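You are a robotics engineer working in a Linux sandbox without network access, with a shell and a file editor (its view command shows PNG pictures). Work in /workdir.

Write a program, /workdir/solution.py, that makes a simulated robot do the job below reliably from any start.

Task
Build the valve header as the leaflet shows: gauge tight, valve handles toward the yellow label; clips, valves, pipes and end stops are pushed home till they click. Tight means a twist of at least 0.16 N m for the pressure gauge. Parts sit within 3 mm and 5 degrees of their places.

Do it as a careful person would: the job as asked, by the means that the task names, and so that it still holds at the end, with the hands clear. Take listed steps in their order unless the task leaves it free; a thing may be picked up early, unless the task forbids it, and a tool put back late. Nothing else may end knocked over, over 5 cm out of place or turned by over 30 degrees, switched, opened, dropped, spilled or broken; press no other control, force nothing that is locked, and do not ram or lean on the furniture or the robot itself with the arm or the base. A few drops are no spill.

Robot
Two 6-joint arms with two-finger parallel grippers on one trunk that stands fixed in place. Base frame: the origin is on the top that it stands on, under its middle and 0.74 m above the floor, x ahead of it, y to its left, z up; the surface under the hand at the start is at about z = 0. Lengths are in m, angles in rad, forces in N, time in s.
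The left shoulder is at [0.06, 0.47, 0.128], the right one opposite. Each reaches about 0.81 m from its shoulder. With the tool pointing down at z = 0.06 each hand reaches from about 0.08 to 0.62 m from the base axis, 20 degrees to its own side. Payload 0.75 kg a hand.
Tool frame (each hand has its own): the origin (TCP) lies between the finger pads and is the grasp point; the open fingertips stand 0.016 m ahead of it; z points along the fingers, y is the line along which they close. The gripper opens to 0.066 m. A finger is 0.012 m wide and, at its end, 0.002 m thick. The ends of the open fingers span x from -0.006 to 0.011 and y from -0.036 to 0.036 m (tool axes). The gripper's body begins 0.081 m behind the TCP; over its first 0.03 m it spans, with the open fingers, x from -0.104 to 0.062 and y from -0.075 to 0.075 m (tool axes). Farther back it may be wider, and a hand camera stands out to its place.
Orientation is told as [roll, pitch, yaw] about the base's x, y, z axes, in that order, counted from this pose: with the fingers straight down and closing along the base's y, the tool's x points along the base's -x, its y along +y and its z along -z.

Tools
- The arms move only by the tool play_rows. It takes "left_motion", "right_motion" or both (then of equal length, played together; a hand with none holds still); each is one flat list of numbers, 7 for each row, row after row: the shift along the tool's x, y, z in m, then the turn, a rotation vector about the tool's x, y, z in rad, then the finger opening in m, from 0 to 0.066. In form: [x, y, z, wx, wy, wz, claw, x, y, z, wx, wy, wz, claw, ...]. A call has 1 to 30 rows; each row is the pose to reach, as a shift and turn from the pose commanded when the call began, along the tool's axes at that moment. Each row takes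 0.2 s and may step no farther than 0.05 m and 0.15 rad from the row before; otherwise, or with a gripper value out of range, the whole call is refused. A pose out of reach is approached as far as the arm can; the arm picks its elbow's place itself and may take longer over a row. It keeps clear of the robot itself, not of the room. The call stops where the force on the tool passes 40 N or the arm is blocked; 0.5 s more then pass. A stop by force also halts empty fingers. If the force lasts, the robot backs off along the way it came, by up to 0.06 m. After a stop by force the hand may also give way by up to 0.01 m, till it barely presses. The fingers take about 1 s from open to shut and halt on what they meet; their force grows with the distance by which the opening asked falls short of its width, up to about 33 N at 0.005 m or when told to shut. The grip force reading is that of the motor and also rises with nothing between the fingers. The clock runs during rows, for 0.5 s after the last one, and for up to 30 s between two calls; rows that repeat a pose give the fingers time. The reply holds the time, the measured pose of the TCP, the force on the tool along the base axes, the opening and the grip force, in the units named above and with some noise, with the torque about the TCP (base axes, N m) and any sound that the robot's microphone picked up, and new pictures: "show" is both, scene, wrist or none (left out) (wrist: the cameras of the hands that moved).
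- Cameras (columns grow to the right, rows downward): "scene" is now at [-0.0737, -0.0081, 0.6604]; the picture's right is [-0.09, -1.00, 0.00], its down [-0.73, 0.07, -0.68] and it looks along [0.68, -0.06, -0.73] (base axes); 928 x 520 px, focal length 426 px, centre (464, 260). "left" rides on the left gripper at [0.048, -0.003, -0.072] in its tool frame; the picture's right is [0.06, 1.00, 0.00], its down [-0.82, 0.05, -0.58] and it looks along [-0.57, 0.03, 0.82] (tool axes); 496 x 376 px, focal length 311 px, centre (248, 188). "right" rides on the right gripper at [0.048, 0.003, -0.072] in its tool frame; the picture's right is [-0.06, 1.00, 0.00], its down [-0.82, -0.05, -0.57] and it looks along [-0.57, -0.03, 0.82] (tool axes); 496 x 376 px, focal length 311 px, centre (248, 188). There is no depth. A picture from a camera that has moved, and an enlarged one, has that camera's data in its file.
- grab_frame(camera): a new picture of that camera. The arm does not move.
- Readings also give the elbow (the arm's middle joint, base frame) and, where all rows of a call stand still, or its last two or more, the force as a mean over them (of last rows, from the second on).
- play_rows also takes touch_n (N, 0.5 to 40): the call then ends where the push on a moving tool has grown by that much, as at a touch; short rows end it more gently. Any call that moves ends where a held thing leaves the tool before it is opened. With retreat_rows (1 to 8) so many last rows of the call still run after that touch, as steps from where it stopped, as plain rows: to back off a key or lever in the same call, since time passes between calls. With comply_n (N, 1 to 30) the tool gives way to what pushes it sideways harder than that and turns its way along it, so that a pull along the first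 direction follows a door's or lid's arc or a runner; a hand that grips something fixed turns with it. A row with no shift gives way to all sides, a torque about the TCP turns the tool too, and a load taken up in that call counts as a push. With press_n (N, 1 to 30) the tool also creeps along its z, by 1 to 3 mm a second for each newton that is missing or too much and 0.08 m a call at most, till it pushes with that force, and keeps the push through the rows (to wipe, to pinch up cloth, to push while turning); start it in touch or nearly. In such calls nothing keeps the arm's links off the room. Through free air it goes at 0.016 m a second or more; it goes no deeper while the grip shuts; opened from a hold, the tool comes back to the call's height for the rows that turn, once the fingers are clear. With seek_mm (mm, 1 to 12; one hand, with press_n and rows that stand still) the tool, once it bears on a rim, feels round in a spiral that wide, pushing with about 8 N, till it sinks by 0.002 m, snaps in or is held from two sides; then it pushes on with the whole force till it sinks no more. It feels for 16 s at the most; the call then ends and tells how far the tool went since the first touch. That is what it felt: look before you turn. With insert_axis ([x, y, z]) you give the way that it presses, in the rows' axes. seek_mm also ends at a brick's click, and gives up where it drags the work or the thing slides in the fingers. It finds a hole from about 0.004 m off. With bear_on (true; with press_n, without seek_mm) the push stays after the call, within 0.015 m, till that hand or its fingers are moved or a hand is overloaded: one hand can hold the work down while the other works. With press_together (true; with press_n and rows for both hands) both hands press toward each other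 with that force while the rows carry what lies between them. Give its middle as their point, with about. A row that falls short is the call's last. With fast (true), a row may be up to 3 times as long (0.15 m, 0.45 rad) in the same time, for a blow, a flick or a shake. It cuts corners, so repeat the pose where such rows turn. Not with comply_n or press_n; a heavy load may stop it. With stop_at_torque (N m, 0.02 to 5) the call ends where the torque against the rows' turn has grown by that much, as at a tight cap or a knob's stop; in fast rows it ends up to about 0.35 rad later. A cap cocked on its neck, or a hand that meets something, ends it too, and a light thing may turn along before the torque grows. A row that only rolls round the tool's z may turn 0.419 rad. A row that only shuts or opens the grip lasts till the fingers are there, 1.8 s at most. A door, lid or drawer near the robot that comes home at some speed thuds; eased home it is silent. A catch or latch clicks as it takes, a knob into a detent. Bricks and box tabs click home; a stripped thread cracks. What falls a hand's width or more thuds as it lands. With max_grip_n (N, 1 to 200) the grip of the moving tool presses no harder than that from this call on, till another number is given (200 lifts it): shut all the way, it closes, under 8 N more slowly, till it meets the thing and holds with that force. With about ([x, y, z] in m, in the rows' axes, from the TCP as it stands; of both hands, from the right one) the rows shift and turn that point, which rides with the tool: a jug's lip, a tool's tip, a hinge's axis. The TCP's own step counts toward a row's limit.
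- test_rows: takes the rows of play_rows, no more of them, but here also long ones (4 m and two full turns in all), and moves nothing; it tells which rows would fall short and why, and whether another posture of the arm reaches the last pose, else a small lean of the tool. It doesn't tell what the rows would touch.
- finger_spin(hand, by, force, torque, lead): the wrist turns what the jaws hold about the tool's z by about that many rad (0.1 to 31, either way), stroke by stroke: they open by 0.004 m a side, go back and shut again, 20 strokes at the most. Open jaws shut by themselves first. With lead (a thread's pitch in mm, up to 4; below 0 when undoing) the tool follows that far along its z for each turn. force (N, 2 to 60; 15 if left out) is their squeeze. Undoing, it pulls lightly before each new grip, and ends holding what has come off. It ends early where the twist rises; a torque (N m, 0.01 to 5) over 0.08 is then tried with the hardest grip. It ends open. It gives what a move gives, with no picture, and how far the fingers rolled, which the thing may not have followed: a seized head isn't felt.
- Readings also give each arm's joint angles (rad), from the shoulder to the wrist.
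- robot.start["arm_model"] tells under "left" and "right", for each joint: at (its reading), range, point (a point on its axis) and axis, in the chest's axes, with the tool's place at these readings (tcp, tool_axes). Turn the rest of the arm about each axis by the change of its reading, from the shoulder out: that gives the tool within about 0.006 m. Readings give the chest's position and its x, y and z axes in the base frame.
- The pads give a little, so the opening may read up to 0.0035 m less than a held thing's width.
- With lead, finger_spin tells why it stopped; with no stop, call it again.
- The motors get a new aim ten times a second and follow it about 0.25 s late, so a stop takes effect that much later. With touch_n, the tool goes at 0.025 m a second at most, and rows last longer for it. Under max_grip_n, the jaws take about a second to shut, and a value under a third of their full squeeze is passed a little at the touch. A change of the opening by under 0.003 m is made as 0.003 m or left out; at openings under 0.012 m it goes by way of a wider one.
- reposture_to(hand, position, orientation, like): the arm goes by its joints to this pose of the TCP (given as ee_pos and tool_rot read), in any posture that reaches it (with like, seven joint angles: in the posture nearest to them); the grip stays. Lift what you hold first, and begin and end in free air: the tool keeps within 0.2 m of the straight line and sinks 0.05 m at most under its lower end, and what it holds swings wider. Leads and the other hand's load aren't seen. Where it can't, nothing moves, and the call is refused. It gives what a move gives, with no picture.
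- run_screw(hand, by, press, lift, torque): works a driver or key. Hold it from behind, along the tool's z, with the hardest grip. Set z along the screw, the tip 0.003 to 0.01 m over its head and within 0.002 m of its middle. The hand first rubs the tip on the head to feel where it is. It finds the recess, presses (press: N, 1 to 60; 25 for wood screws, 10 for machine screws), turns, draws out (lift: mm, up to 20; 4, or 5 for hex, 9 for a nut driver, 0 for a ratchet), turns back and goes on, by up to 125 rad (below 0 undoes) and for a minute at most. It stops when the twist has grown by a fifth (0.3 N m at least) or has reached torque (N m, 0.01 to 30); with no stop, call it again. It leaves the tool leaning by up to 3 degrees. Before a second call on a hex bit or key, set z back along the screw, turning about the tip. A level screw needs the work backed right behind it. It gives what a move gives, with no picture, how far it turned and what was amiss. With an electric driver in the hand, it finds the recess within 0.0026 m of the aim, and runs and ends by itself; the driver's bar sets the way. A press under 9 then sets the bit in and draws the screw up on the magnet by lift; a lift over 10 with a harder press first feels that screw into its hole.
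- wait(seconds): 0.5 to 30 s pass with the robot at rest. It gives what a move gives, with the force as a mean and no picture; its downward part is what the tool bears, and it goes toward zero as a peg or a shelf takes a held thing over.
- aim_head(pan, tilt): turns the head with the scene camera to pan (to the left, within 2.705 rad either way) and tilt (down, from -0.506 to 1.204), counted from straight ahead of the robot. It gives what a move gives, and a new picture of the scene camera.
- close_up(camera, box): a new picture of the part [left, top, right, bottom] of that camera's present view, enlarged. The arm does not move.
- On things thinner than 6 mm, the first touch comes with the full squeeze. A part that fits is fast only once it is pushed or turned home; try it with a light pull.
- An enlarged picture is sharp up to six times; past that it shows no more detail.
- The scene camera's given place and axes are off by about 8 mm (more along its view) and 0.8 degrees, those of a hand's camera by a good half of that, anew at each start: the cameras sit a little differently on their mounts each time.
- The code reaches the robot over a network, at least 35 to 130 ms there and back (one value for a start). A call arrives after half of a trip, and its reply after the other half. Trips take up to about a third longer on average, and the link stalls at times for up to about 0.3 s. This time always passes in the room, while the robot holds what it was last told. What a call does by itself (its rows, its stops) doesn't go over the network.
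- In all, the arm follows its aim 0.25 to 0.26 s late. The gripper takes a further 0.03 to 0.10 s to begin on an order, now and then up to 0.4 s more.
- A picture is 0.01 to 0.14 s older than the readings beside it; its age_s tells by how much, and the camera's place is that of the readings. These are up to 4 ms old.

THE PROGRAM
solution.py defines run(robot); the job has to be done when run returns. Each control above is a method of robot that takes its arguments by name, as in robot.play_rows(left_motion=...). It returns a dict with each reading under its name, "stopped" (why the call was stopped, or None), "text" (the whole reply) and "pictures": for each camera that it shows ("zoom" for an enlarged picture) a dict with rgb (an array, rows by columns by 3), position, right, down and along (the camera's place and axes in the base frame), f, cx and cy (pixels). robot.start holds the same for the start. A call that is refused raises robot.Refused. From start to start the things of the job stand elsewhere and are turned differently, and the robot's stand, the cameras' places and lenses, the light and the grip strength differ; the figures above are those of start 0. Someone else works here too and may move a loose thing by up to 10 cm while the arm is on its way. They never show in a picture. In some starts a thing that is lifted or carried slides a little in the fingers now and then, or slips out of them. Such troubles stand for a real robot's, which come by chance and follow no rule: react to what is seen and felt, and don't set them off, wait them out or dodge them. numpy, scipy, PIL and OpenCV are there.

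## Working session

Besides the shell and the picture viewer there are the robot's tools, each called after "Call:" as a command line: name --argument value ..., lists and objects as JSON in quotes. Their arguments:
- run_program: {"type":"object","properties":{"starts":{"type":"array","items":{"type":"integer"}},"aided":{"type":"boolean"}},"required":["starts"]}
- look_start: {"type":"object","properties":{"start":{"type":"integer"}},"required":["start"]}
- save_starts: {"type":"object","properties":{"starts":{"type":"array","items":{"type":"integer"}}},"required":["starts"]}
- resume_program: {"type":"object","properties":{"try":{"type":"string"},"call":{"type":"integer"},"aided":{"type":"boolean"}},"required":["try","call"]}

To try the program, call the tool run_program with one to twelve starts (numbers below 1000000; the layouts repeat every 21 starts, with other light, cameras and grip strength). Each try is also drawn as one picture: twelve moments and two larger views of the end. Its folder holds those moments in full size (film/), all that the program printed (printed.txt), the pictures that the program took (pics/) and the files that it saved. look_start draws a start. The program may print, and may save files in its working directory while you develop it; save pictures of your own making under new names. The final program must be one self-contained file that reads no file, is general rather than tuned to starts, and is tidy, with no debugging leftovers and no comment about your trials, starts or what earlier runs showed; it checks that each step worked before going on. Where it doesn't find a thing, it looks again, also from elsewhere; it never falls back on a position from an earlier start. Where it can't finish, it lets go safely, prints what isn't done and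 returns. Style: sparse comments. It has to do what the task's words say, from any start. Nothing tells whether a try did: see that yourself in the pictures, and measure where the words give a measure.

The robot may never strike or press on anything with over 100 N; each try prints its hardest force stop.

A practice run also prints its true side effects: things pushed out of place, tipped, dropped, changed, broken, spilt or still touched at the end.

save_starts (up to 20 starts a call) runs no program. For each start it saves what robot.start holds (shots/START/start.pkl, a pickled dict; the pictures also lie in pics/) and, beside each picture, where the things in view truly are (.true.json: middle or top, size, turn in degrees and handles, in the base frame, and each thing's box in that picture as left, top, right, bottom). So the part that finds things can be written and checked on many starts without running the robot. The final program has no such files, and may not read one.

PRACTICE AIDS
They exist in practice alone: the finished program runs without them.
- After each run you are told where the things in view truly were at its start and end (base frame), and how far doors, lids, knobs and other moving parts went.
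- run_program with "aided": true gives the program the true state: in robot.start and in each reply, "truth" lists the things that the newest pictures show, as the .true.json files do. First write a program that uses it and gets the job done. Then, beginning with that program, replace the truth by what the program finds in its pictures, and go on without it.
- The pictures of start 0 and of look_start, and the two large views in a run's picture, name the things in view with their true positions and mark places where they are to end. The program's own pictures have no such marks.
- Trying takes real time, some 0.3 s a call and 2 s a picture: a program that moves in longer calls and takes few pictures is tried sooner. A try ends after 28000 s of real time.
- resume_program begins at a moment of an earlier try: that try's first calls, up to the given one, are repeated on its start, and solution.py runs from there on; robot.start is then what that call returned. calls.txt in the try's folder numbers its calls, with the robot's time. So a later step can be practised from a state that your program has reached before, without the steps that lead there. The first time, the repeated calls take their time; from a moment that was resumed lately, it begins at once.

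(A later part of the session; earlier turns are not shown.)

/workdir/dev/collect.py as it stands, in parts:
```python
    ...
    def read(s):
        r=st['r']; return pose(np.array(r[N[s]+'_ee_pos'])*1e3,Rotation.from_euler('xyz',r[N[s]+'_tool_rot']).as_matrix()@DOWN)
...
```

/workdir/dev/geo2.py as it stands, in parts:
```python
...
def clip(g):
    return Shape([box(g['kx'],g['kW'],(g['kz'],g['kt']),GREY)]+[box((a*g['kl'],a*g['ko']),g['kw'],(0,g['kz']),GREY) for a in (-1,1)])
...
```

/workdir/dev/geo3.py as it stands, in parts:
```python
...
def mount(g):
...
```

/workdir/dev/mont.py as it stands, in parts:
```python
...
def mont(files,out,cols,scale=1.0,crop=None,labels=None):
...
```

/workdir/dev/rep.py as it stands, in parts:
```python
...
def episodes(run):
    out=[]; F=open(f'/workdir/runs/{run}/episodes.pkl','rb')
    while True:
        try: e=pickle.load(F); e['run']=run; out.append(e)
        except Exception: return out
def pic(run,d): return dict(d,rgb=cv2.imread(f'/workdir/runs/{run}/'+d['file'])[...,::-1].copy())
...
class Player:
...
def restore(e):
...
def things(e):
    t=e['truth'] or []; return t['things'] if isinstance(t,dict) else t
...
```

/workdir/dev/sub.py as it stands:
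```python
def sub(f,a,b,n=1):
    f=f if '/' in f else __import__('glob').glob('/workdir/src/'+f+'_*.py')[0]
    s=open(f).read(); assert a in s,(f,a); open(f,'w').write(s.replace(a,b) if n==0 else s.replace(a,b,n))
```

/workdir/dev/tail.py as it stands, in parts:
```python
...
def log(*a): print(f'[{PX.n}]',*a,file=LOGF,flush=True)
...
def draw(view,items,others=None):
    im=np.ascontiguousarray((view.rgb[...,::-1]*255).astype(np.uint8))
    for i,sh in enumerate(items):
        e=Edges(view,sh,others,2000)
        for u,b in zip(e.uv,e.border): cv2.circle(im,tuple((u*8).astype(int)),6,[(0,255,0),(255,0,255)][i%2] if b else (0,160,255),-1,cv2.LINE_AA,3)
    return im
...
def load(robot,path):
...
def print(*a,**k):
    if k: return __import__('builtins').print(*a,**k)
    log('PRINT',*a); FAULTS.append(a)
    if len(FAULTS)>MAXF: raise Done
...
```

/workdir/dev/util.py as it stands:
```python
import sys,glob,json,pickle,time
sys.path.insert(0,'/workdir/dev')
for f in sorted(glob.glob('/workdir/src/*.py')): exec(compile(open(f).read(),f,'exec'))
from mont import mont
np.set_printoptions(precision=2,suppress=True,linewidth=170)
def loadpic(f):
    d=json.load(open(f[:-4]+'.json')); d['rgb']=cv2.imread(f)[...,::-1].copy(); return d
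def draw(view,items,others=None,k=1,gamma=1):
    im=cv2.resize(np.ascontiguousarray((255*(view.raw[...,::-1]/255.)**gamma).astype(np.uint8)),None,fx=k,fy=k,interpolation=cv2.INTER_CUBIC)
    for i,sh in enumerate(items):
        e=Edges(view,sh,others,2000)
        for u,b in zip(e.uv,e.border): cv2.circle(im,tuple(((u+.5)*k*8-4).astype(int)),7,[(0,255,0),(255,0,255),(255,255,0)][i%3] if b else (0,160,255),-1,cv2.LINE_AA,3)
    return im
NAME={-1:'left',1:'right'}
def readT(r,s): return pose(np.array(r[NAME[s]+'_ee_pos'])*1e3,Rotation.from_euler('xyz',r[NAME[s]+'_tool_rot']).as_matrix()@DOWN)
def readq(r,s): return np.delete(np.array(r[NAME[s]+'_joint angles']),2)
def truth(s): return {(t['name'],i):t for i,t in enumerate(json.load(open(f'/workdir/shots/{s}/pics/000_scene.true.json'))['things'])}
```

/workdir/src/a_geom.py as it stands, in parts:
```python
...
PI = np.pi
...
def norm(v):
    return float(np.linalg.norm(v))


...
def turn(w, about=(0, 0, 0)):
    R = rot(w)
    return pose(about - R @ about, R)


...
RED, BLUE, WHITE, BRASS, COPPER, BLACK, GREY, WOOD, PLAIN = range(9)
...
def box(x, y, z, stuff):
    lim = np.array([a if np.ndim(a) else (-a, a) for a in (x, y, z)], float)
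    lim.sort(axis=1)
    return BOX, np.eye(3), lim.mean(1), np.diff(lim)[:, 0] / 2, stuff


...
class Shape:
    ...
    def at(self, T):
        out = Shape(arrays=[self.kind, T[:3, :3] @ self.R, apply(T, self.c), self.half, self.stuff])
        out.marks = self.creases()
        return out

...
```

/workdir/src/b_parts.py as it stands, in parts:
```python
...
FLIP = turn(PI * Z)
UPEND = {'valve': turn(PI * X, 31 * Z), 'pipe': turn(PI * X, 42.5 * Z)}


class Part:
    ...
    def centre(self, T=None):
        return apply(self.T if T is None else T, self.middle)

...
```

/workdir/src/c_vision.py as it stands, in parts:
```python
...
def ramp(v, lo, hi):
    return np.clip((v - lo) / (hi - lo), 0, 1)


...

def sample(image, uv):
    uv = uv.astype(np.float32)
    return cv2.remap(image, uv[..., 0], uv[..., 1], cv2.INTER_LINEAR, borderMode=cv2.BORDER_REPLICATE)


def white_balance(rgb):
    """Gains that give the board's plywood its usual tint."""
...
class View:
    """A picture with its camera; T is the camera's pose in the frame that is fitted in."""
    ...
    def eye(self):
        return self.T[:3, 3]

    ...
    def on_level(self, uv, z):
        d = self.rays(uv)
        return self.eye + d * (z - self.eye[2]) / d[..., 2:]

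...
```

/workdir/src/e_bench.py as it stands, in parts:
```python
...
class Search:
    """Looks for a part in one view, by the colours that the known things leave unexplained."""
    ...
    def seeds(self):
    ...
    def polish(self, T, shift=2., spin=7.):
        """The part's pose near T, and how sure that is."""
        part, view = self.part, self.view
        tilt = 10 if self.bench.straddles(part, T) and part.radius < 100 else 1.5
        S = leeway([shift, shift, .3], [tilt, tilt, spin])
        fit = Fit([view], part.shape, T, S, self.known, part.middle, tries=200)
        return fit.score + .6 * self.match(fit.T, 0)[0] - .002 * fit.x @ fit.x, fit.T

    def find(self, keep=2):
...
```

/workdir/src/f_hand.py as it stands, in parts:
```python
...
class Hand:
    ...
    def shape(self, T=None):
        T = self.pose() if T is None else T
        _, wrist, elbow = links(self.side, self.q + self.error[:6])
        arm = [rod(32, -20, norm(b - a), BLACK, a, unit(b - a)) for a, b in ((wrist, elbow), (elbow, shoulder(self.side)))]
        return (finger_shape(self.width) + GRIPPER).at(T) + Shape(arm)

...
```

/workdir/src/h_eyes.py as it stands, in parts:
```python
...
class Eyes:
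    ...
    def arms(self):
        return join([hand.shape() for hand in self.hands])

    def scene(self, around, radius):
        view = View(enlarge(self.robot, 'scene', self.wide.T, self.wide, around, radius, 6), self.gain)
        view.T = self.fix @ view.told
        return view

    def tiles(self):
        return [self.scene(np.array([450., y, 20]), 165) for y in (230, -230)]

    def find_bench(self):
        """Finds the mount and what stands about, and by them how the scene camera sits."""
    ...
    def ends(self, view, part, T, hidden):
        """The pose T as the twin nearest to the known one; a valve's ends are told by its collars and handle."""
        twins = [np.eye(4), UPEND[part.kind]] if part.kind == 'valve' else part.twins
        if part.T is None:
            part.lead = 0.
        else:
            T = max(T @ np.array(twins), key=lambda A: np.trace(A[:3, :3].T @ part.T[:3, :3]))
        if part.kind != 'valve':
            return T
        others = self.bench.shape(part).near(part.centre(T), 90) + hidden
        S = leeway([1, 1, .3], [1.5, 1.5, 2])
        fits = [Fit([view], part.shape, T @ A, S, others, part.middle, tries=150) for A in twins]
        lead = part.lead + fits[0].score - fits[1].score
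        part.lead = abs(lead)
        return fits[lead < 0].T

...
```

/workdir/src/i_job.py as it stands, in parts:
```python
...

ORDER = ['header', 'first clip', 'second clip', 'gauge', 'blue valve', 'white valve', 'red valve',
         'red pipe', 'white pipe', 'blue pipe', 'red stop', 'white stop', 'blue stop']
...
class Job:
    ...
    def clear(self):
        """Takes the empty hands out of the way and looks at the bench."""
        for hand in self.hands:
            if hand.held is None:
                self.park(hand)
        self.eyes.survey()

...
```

View /tmp/m.png

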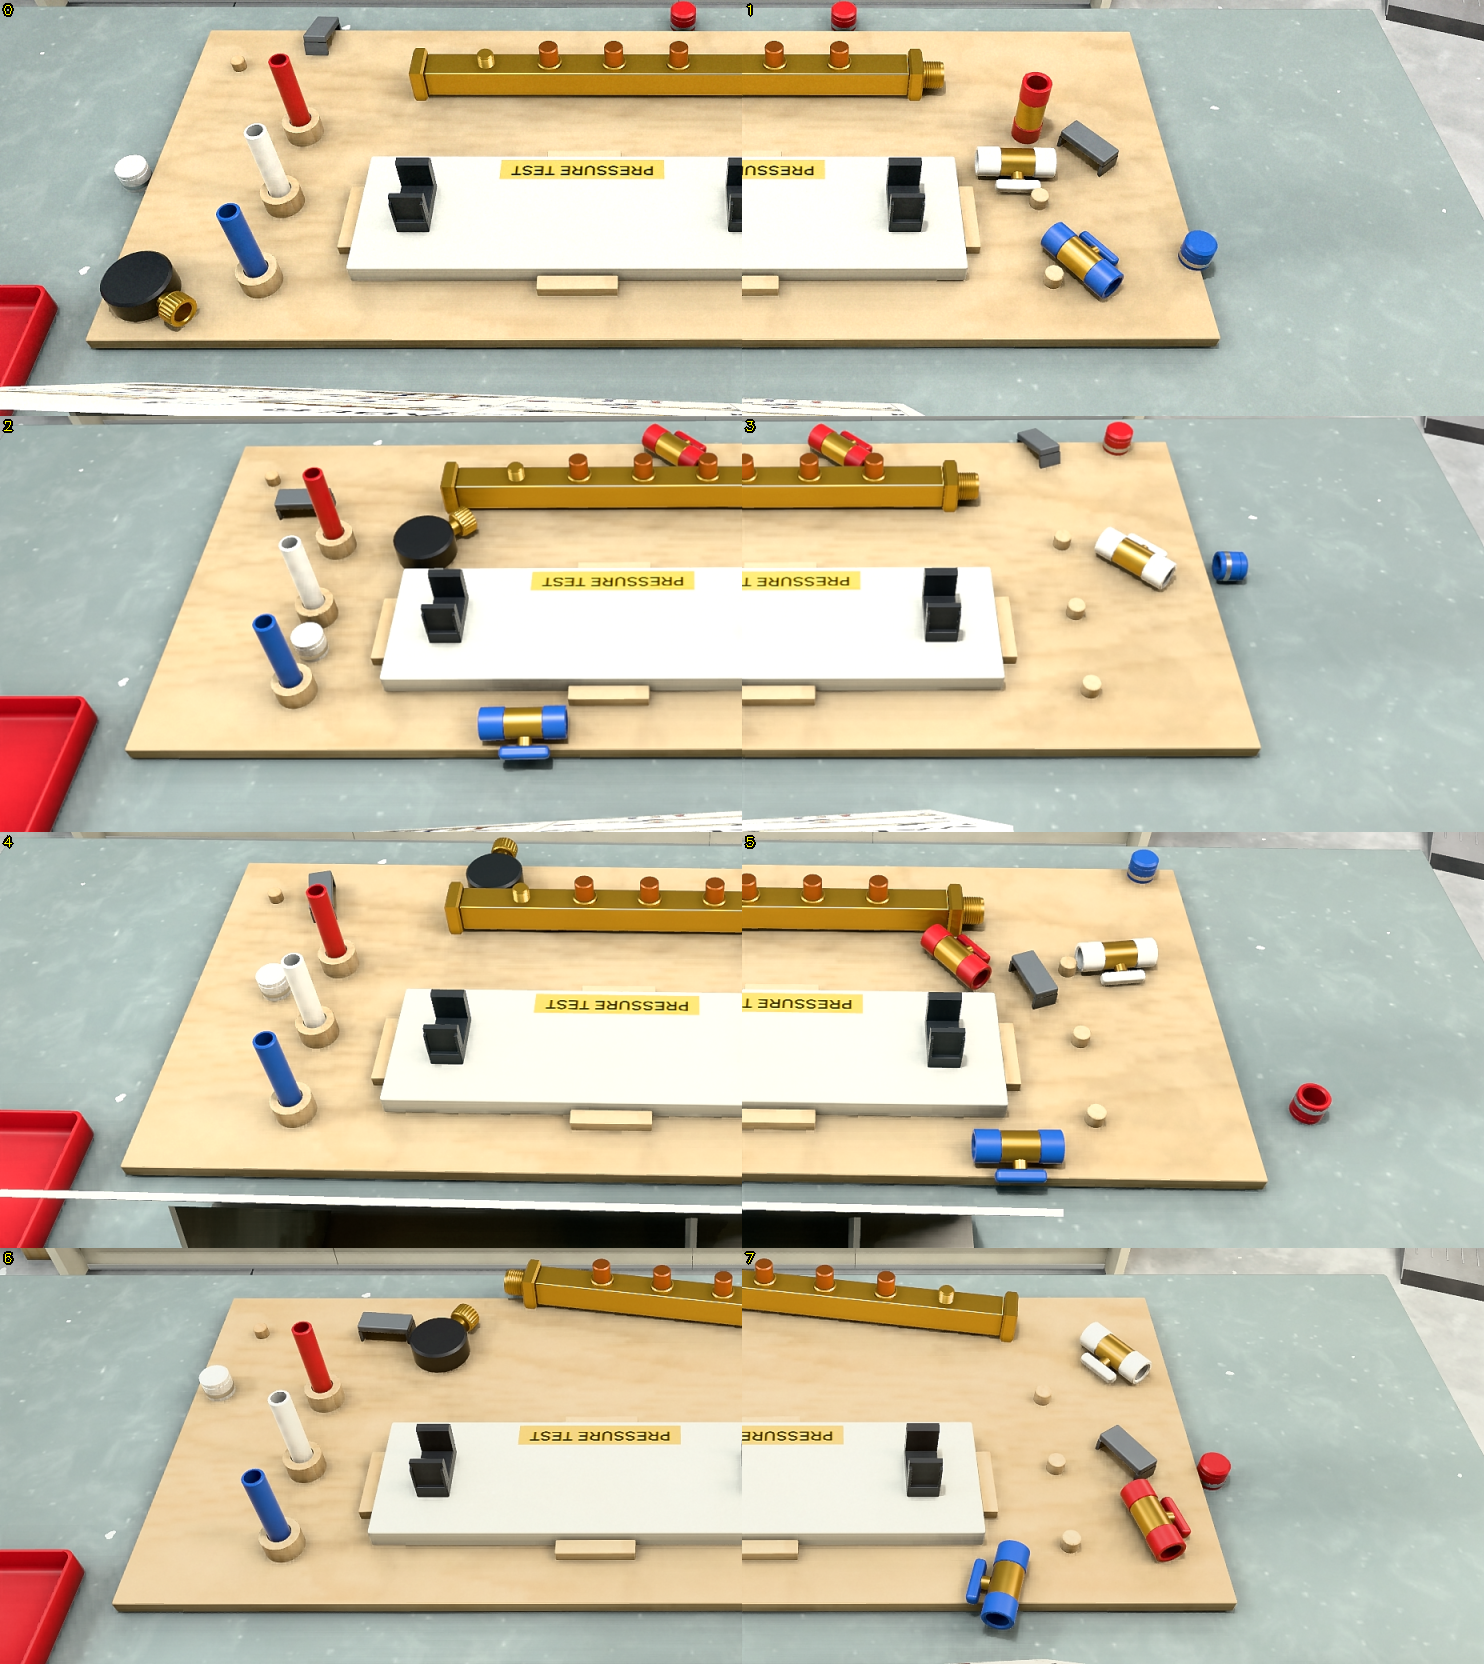

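```bash
cd /workdir && cat > /tmp/new.py <<'E'
def exposure(rgb):
    """How bright the plywood and the table top are in a picture."""
    r, g, b = rgb[::4, ::4].reshape(-1, 3).T + .005
    wood = (np.abs(g / r - .88) < .05) & (np.abs(b / r - .68) < .1) & (r > .3)
    table = (g / r > 1.05) & (g / r < 1.3) & (np.abs(b / g - 1) < .07) & (g > .3)
    levels = np.r_[g[wood], g[table] / .92]
    return np.percentile(levels, 60) if len(levels) > .04 * len(g) else .72


def stuff_maps(rgb):
    """How much each pixel looks like each material, from 0 to 1."""
    rgb = cv2.GaussianBlur(rgb, (0, 0), .8)
    h, s, v = cv2.split(cv2.cvtColor(rgb, cv2.COLOR_RGB2HSV))
    r, g, b = cv2.split(cv2.GaussianBlur(rgb, (0, 0), 1.) + .02)
    h = np.where(h > 300, h - 360, h)
    lit, dull = ramp(v * s, .03, .09), ramp(v * s, .16, .09)
    shade = v / np.float32(exposure(rgb))
    green, cool = np.clip(np.log(g * g / r / b) / 2, .01, .06), np.log(b / r)
    return {
        RED: ramp(s, .45, .62) * ramp(h, 16, 9) * ramp(h, -40, -25) * lit,
        BLUE: ramp(s, .35, .52) * ramp(h, 195, 205) * ramp(h, 260, 245) * lit,
        WHITE: ramp(s, .25, .14) * ramp(v, .38, .65) * ramp(r / g, .92, .98),
        BRASS: np.maximum(ramp(s, .54, .7) * ramp(h, 27, 33) * lit, ramp(v, .88, .95) * ramp(h, 43, 47) * ramp(s, .25, .36)) * ramp(h, 68, 58),
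        COPPER: ramp(s, .54, .7) * ramp(h, 8, 14) * ramp(h, 33, 27) * lit,
        BLACK: ramp(shade, .55, .32) * dull,
        GREY: ramp(shade + 6 * (green - .035) + 2 * ramp(cool, .02, -.1) * .12, .85, .62) * dull,
    }
E
cat > /tmp/a.py <<'E'
exec(open('/workdir/dev/rep.py').read())
old=stuff_maps
exec(open('/tmp/new.py').read())
ims=[];lab=[]
for s in (44,46,47,49,51,52,60):
    E=episodes(f'037_start{s}'); e=E[0]
    P=[pic(e['run'],d) for d in e['pics'][:4]]
    g=white_balance(P[1]['rgb'])
    v=View(P[3],g); o=old(v.rgb)
    ims+=[cv2.resize(a,(496,278),interpolation=cv2.INTER_AREA) for a in ((v.rgb[...,::-1]*255).astype(np.uint8),(np.dstack([o[GREY]]*3)*255).astype(np.uint8),(np.dstack([v.stuff[GREY]]*3)*255).astype(np.uint8))]; lab+=[f'{s} {exposure(v.rgb):.2f}','old','new']
mont(ims,'/tmp/m.png',3,.9,labels=lab)
E
python3 /tmp/a.py
```

```text
(no output)
```

View /tmp/m.png

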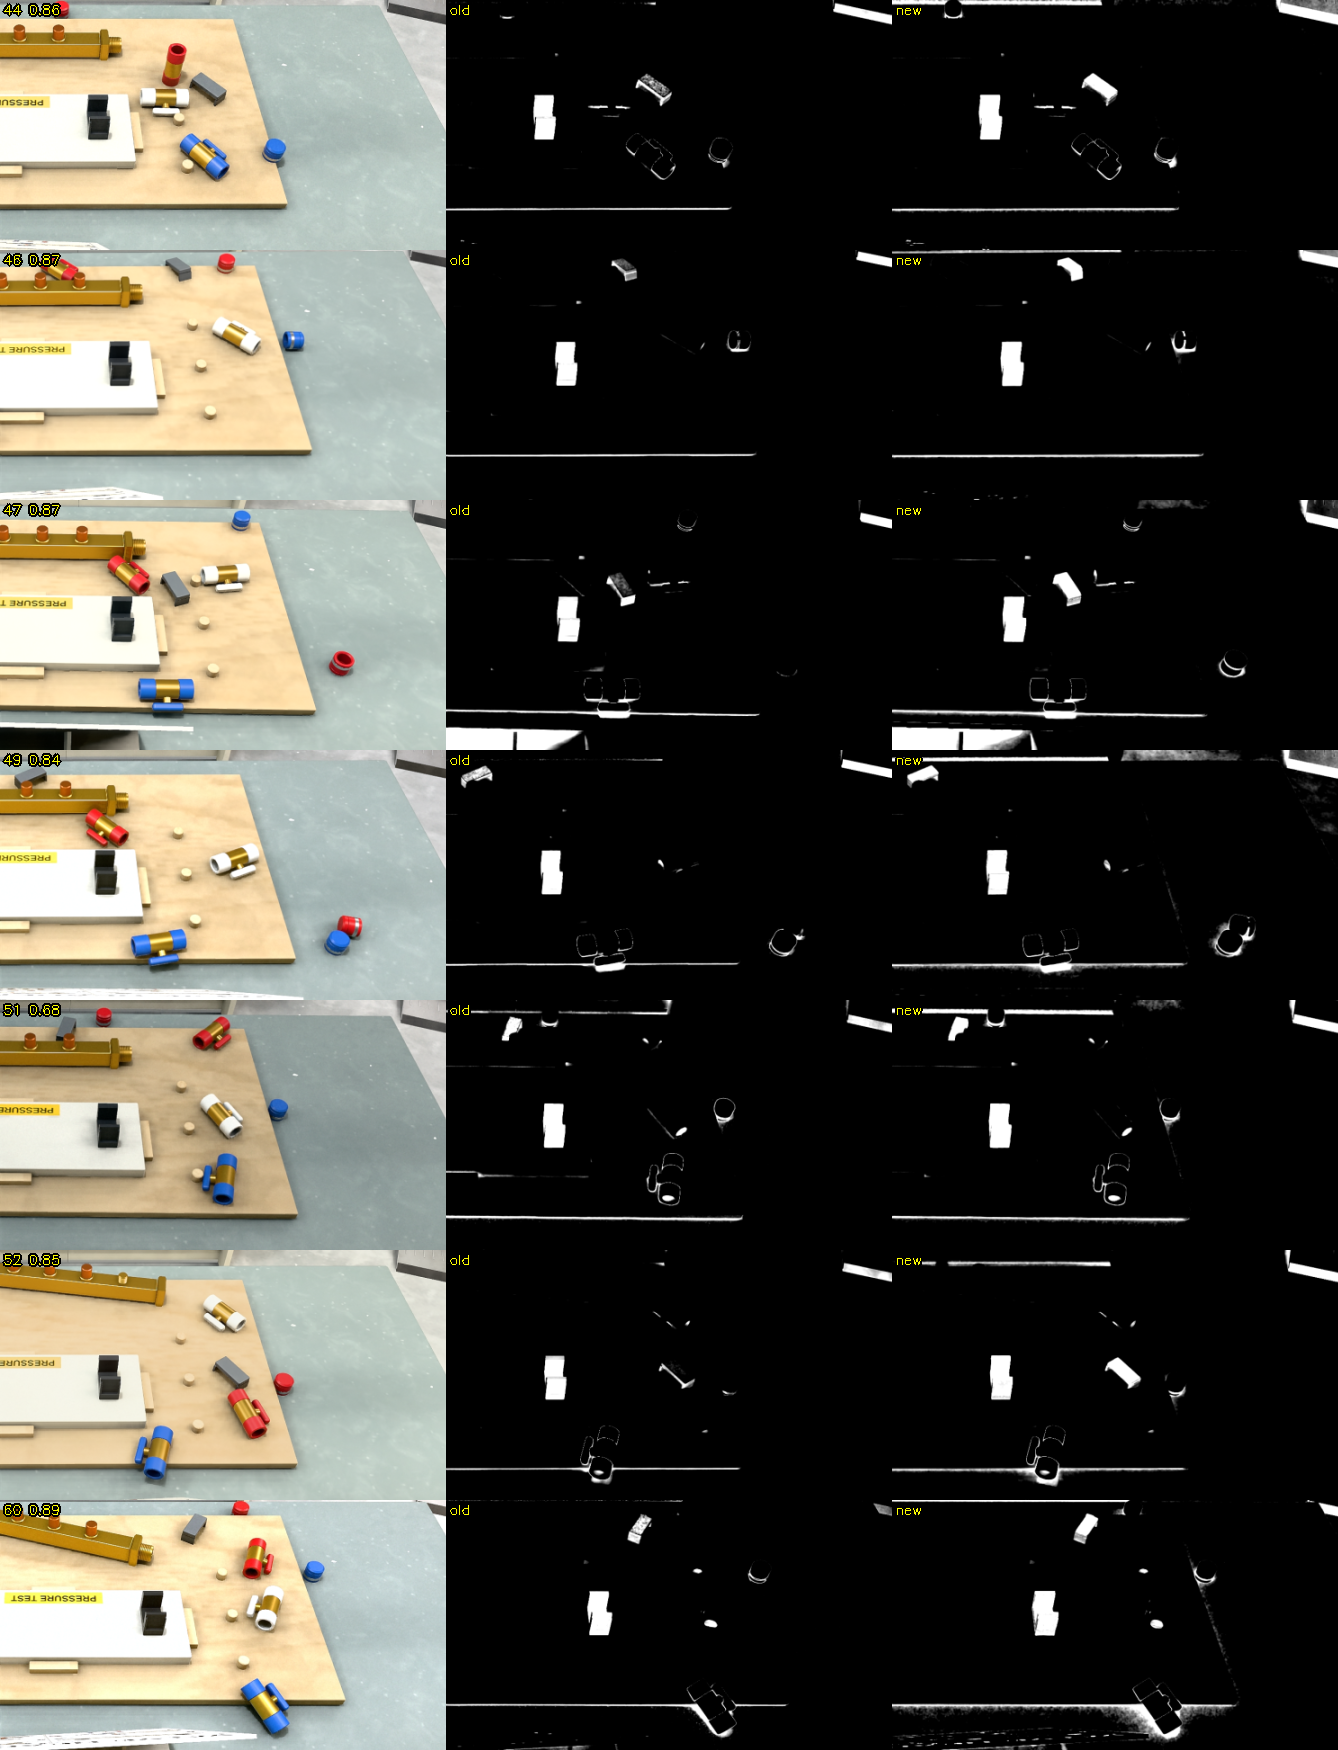

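```bash
cd /workdir && cat > /tmp/a.py <<'E'
exec(open('/workdir/dev/rep.py').read())
old=stuff_maps
exec(open('/tmp/new.py').read())
ims=[];lab=[]
for s in ('036_start0','037_start49','037_start51','037_start52','037_start60'):
    E=episodes(s); n=0
    for e in E:
        L,a,k=pickle.loads(e['head'])
        held=[h for h in L['hands'] if h['held'] and 'clip' in h['held']]
        if e['name']=='spot' and ('clip' in a[1][1]):
            v=View(pic(s,a[0][1][0]),a[0][1][1])
        elif e['name'] in('held_pose',) and held:
            v=View(pic(s,e['pics'][0]),held[0]['gain'])
        else: continue
        n+=1
        if n not in (1,3,4,6) : continue
        o=old(v.rgb)
        ims+=[cv2.resize(a,(248,188),interpolation=cv2.INTER_AREA) for a in ((v.rgb[...,::-1]*255).astype(np.uint8),(np.dstack([o[GREY]]*3)*255).astype(np.uint8),(np.dstack([v.stuff[GREY]]*3)*255).astype(np.uint8))]; lab+=[f'{s[-2:]} {e["n"]} {exposure(v.rgb):.2f}','old','new']
mont(ims,'/tmp/m.png',6,1,labels=lab)
E
python3 /tmp/a.py
```

```text
(no output)
```

View /tmp/m.png

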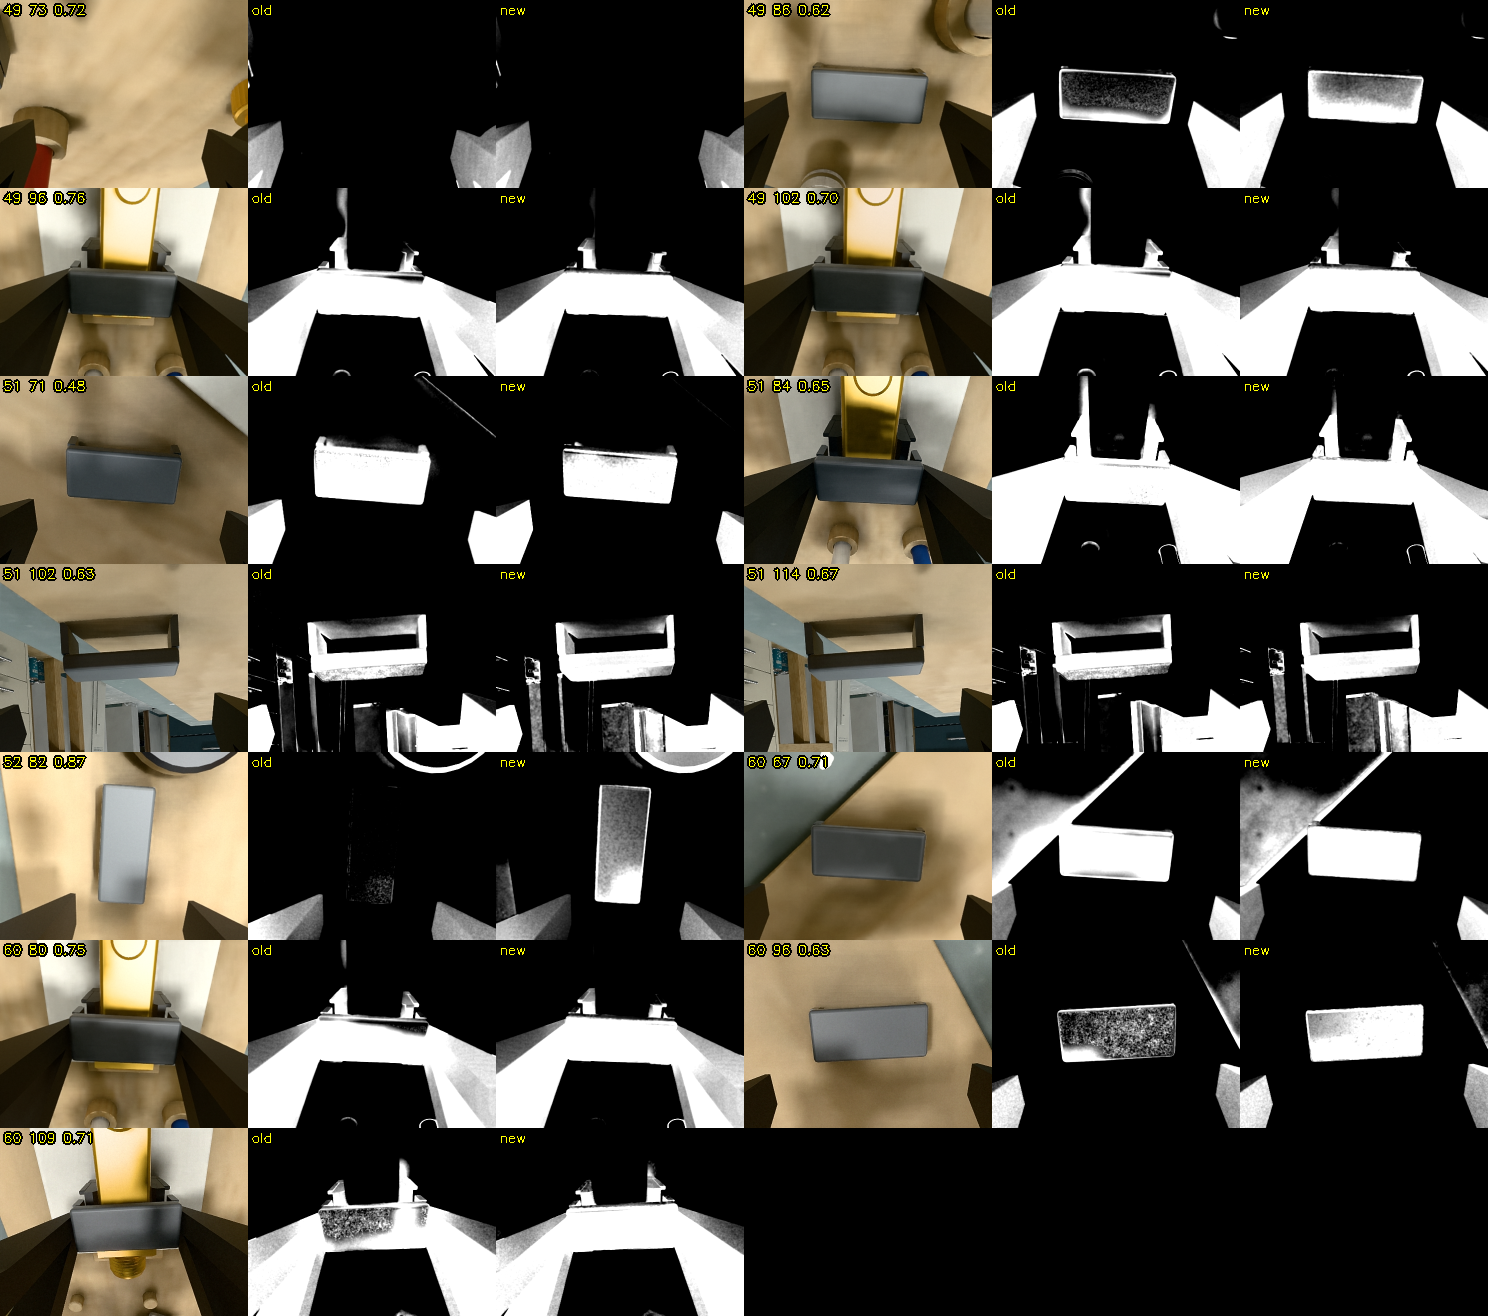

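```bash
cd /workdir && cat > /tmp/e.py <<'E'
exec(open('dev/sub.py').read())
import re
s=open('src/c_vision.py').read()
i=s.index('def stuff_maps'); j=s.index('def sample')
new=open('/tmp/new.py').read()
new=new.replace("np.clip(np.log(g * g / r / b) / 2, .01, .06), np.log(b / r)","np.clip(np.log(g * g / r / b) / 2, .005, .06), np.log(b / r)")
new=new.replace("ramp(shade + 6 * (green - .035) + 2 * ramp(cool, .02, -.1) * .12, .85, .62)","ramp(shade + 7.5 * (green - .035) + .3 * ramp(cool, .02, -.1), .85, .62)")
open('src/c_vision.py','w').write(s[:i]+new+'\n\n'+s[j:])
sub('src/h_eyes.py',"""        twins = [np.eye(4), UPEND[part.kind]] if part.kind == 'valve' else part.twins
""","""        twins = [np.eye(4), LOOKALIKE[part.kind]] if part.kind in LOOKALIKE else part.twins
""")
sub('src/b_parts.py',"""'pipe': turn(PI * X, 42.5 * Z)}
""","""'pipe': turn(PI * X, 42.5 * Z)}
LOOKALIKE = {'valve': UPEND['valve'], 'gauge': turn(PI * Z, .4 * X)}
""")
E
python3 /tmp/e.py
cat >> dev/rep.py <<'E'
class Mosaic(Player):
    """serves scene close-ups from all the scene pictures of an episode"""
    def __init__(s,e,wide=None):
        Player.__init__(s,e); s.P=sorted((pic(e['run'],d) for d in e['pics']),key=lambda p:p['f']); s.w=wide or dict(f=s.P[0]['f'],centre=np.array([s.P[0]['cx'],s.P[0]['cy']])-.5)
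    def aim_head(s,**k): return {'pictures':{'scene':s.P[0]}}
    def close_up(s,camera,box):
        k=928/(box[2]-box[0]); f=s.w['f']*k; c=(s.w['centre']+.5-box[:2])*k; out=np.zeros((520,928,3),np.uint8)
        for p in s.P:
            a=f/p['f']
            if a<.7: continue
            M=np.c_[np.eye(2)*a,c-.5-a*(np.array([p['cx'],p['cy']])-.5)]
            cv2.warpAffine(p['rgb'],M,(928,520),out,cv2.INTER_CUBIC,cv2.BORDER_TRANSPARENT)
        return {'pictures':{'zoom':dict(s.P[0],rgb=out,f=f,cx=c[0],cy=c[1])}}
def tr_of(th,part,T=None):
    c=[t for t in th if part.kind in t['name'] and (part.colour or '') in t['name'] and 'mount' not in t['name'] and 'board' not in t['name']]
    T=part.T if T is None else T
    return min(c,key=lambda t:norm(np.array(t['centre'])*1e3-part.centre(T))) if c and T is not None else None
E
cat > dev/fb.py <<'E'
exec(open('/workdir/dev/rep.py').read())
ims=[]
for run in sys.argv[1:]:
    e=episodes(run)[0]; job,a,k=restore(e); job.eyes.robot=Mosaic(e); t0=time.time(); sc={}
    def insp(part,T,f=job.eyes.inspect):
        LAST.clear(); r=f(part,T); sc.setdefault(part.name,[]).append(round(max(LAST),2)); return r
    LAST=[]; pol=Search.polish
    def p2(s,*a,**k): r=pol(s,*a,**k); LAST.append(r[0]); return r
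    Search.polish=p2; job.eyes.inspect=insp
    job.eyes.find_bench(); Search.polish=pol
    th=[t for c in ('scene',) for t in things(e)]; off=job.bench.mount[:3,3]*[1,1,0]-np.array([t for t in th if 'mount' in t['name']][0]['centre'])*[1e3,1e3,0]
    line=f'{run} {time.time()-t0:.0f}s'
    for p in job.bench.parts:
        if p.kind=='pipe' and p.T is not None: continue
        t=tr_of(th,p); line+=f' | {p.name[0]}{p.kind[:2]} {sc.get(p.name)}'
        if p.T is None: line+=' LOST'
        elif t:
            d=norm((p.centre()-off-np.array(t['centre'])*1e3)[:2])
            if d>8 or p.kind=='clip': line+=f' d{d:.0f}'
            if p.kind=='clip': line+=f" t{t['tilt']}/{np.degrees(np.arccos(p.T[2,2])):.0f}"
    print(line,flush=True)
    ims.append(draw(job.eyes.wide,[job.bench.shape()],k=2)[330:830,300:1500])
mont(ims,'/tmp/m.png',2,.7)
E
python3 dev/fb.py 037_start44 037_start46 037_start47 037_start49 > /tmp/o1 & python3 dev/fb.py 037_start51 037_start52 037_start60 036_start0 > /tmp/o2; wait; cat /tmp/o1 /tmp/o2
```

```text
Traceback (most recent call last):
  File "/workdir/dev/fb.py", line 11, in <module>
    th=[t for c in ('scene',) for t in things(e)]; off=job.bench.mount[:3,3]*[1,1,0]-np.array([t for t in th if 'mount' in t['name']][0]['centre'])*[1e3,1e3,0]
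                                                                                              ~~~~~~~~~~~~~~~~~~~~~~~~~~~~~~~~~~~~~~~^^^
IndexError: list index out of range
Traceback (most recent call last):
  File "/workdir/dev/fb.py", line 11, in <module>
    th=[t for c in ('scene',) for t in things(e)]; off=job.bench.mount[:3,3]*[1,1,0]-np.array([t for t in th if 'mount' in t['name']][0]['centre'])*[1e3,1e3,0]
                                                                                              ~~~~~~~~~~~~~~~~~~~~~~~~~~~~~~~~~~~~~~~^^^
IndexError: list index out of range
```

```bash
cd /workdir && cat >> dev/rep.py <<'E'
def alltruth(st):
    out={}
    for k in (st%21,st%21+21):
        if k<40:
            for c in ('scene','left','right'):
                for t in json.load(open(f'/workdir/shots/{k}/pics/000_{c}.true.json'))['things']:
                    out[t['name'],round(t['centre'][0],2) if 'clip' in t['name'] else 0,round(t['centre'][1],1) if 'clip' in t['name'] else 0]=t
    return list(out.values())
E
sed -i "s/th=\[t for c in ('scene',) for t in things(e)\]/th=alltruth(int(run.split('start')[1]))/; s#'/tmp/m.png'#'/tmp/m%s.png'%sys.argv[1][-2:]#" dev/fb.py
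python3 dev/fb.py 037_start44 037_start46 037_start47 037_start49 > /tmp/o1 & python3 dev/fb.py 037_start51 037_start52 037_start60 > /tmp/o2; wait; cat /tmp/o1 /tmp/o2
```

```text
037_start44 11s | hhe [np.float64(0.89)] | bva [np.float64(0.84)] | wva [np.float64(0.8)] | rva [np.float64(0.9)] | gga [np.float64(0.8)] | fcl [np.float64(0.71)] d2 t0/0 | scl [np.float64(0.41), np.float64(0.43)] d18 t19/0 | bst [np.float64(0.96)] | wst [np.float64(0.68)] | rst [np.float64(0.92)]
037_start46 12s | hhe [np.float64(0.79)] | bva [np.float64(0.8)] | wva [np.float64(0.65)] | rva [np.float64(0.88)] | gga [np.float64(0.73)] | fcl [np.float64(0.36), np.float64(0.55)] d3 t0/0 | scl [np.float64(0.36), np.float64(0.16)] LOST | bst [np.float64(0.95)] | wst [np.float64(0.63)] | rst [np.float64(0.94)]
037_start47 12s | hhe [np.float64(0.86)] | bva [np.float64(0.87)] | wva [np.float64(0.74)] | rva [np.float64(0.89)] | gga [np.float64(0.9)] | fcl [np.float64(0.76)] d5 t0/0 | scl [np.float64(0.39), np.float64(0.34)] LOST | bst [np.float64(0.96)] | wst [np.float64(0.65)] | rst [np.float64(1.0)]
037_start49 12s | hhe [np.float64(0.79)] | bva [np.float64(0.85)] | wva [np.float64(0.74)] | rva [np.float64(0.73)] | gga [np.float64(0.66)] | fcl [np.float64(0.7)] d1 t0/1 | scl [np.float64(0.66)] d4 t0/1 | bst [np.float64(0.97)] | wst [np.float64(0.76)] | rst [np.float64(0.94)]
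037_start51 11s | hhe [np.float64(0.84)] | bva [np.float64(0.85)] | wva [np.float64(0.73)] | rva [np.float64(0.8)] | gga [np.float64(0.71)] | fcl [np.float64(0.85)] d2 t0/0 | scl [np.float64(0.69)] d1 t0/1 | bst [np.float64(0.95)] | wst [np.float64(0.61)] | rst [np.float64(0.98)]
037_start52 11s | hhe [np.float64(0.82)] | bva [np.float64(0.86)] | wva [np.float64(0.67)] | rva [np.float64(0.77)] | gga [np.float64(0.66)] | fcl [np.float64(0.74)] d3 t0/1 | scl [np.float64(0.69)] d0 t0/0 | bst None LOST | wst [np.float64(0.73)] | rst [np.float64(0.91)]
037_start60 12s | hhe [np.float64(0.83)] | bva [np.float64(0.86)] | wva [np.float64(0.8)] | rva [np.float64(0.83)] | gga [np.float64(0.68)] | fcl [np.float64(0.7)] d1 t0/0 | scl [np.float64(0.68)] d1 t0/0 | bst [np.float64(1.01)] | wst [np.float64(0.82)] | rst [np.float64(0.86)]
```

```bash
cd /workdir && cat > /tmp/a.py <<'E'
exec(open('/workdir/dev/rep.py').read())
ims=[];lab=[]
for run in ('037_start44','037_start46','037_start47'):
    e=episodes(run)[0]; job,a,k=restore(e); job.eyes.robot=Mosaic(e); ey=job.eyes
    def insp(part,T,f=ey.inspect):
        if part.kind=='clip':
            view=ey.scene(part.centre(T),part.radius+25); S=Search(view,job.bench,part,ey.arms(),part.centre(T))
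            sc,A=max(S.polish(T,3),S.find(),key=lambda f:f[0])
            ims.append(cv2.resize(draw(view,[part.shape.at(A)])[:,204:724],(300,300),interpolation=cv2.INTER_AREA)); lab.append(f'{sc:.2f} {part.centre(A).round()}')
        return f(part,T)
    ey.inspect=insp; ey.find_bench()
    p=job.bench['second clip']; p.T=None
    v=ey.tiles()[0]; S=Search(v,job.bench,p,ey.arms()); print([v.on_level(u,25).round() for u in S.seeds()])
    ims.append(cv2.resize((np.dstack([S.any,S.any,S.any+.3*(1-S.free)]).clip(0,1)*255).astype(np.uint8),(535,300))[:,:400]); lab.append('map')
mont(ims,'/tmp/m.png',4,1,labels=lab)
E
python3 /tmp/a.py
```

```text
[array([638., 310.,  25.]), array([313., 427.,  25.]), array([696., 414.,  25.]), array([695., 531.,  25.])]
[array([315.,  90.,  25.]), array([266., 401.,  25.]), array([316., 401.,  25.]), array([698., 102.,  25.])]
[array([277., 316.,  25.]), array([620., 301.,  25.]), array([266., 402.,  25.]), array([320., 403.,  25.])]
```

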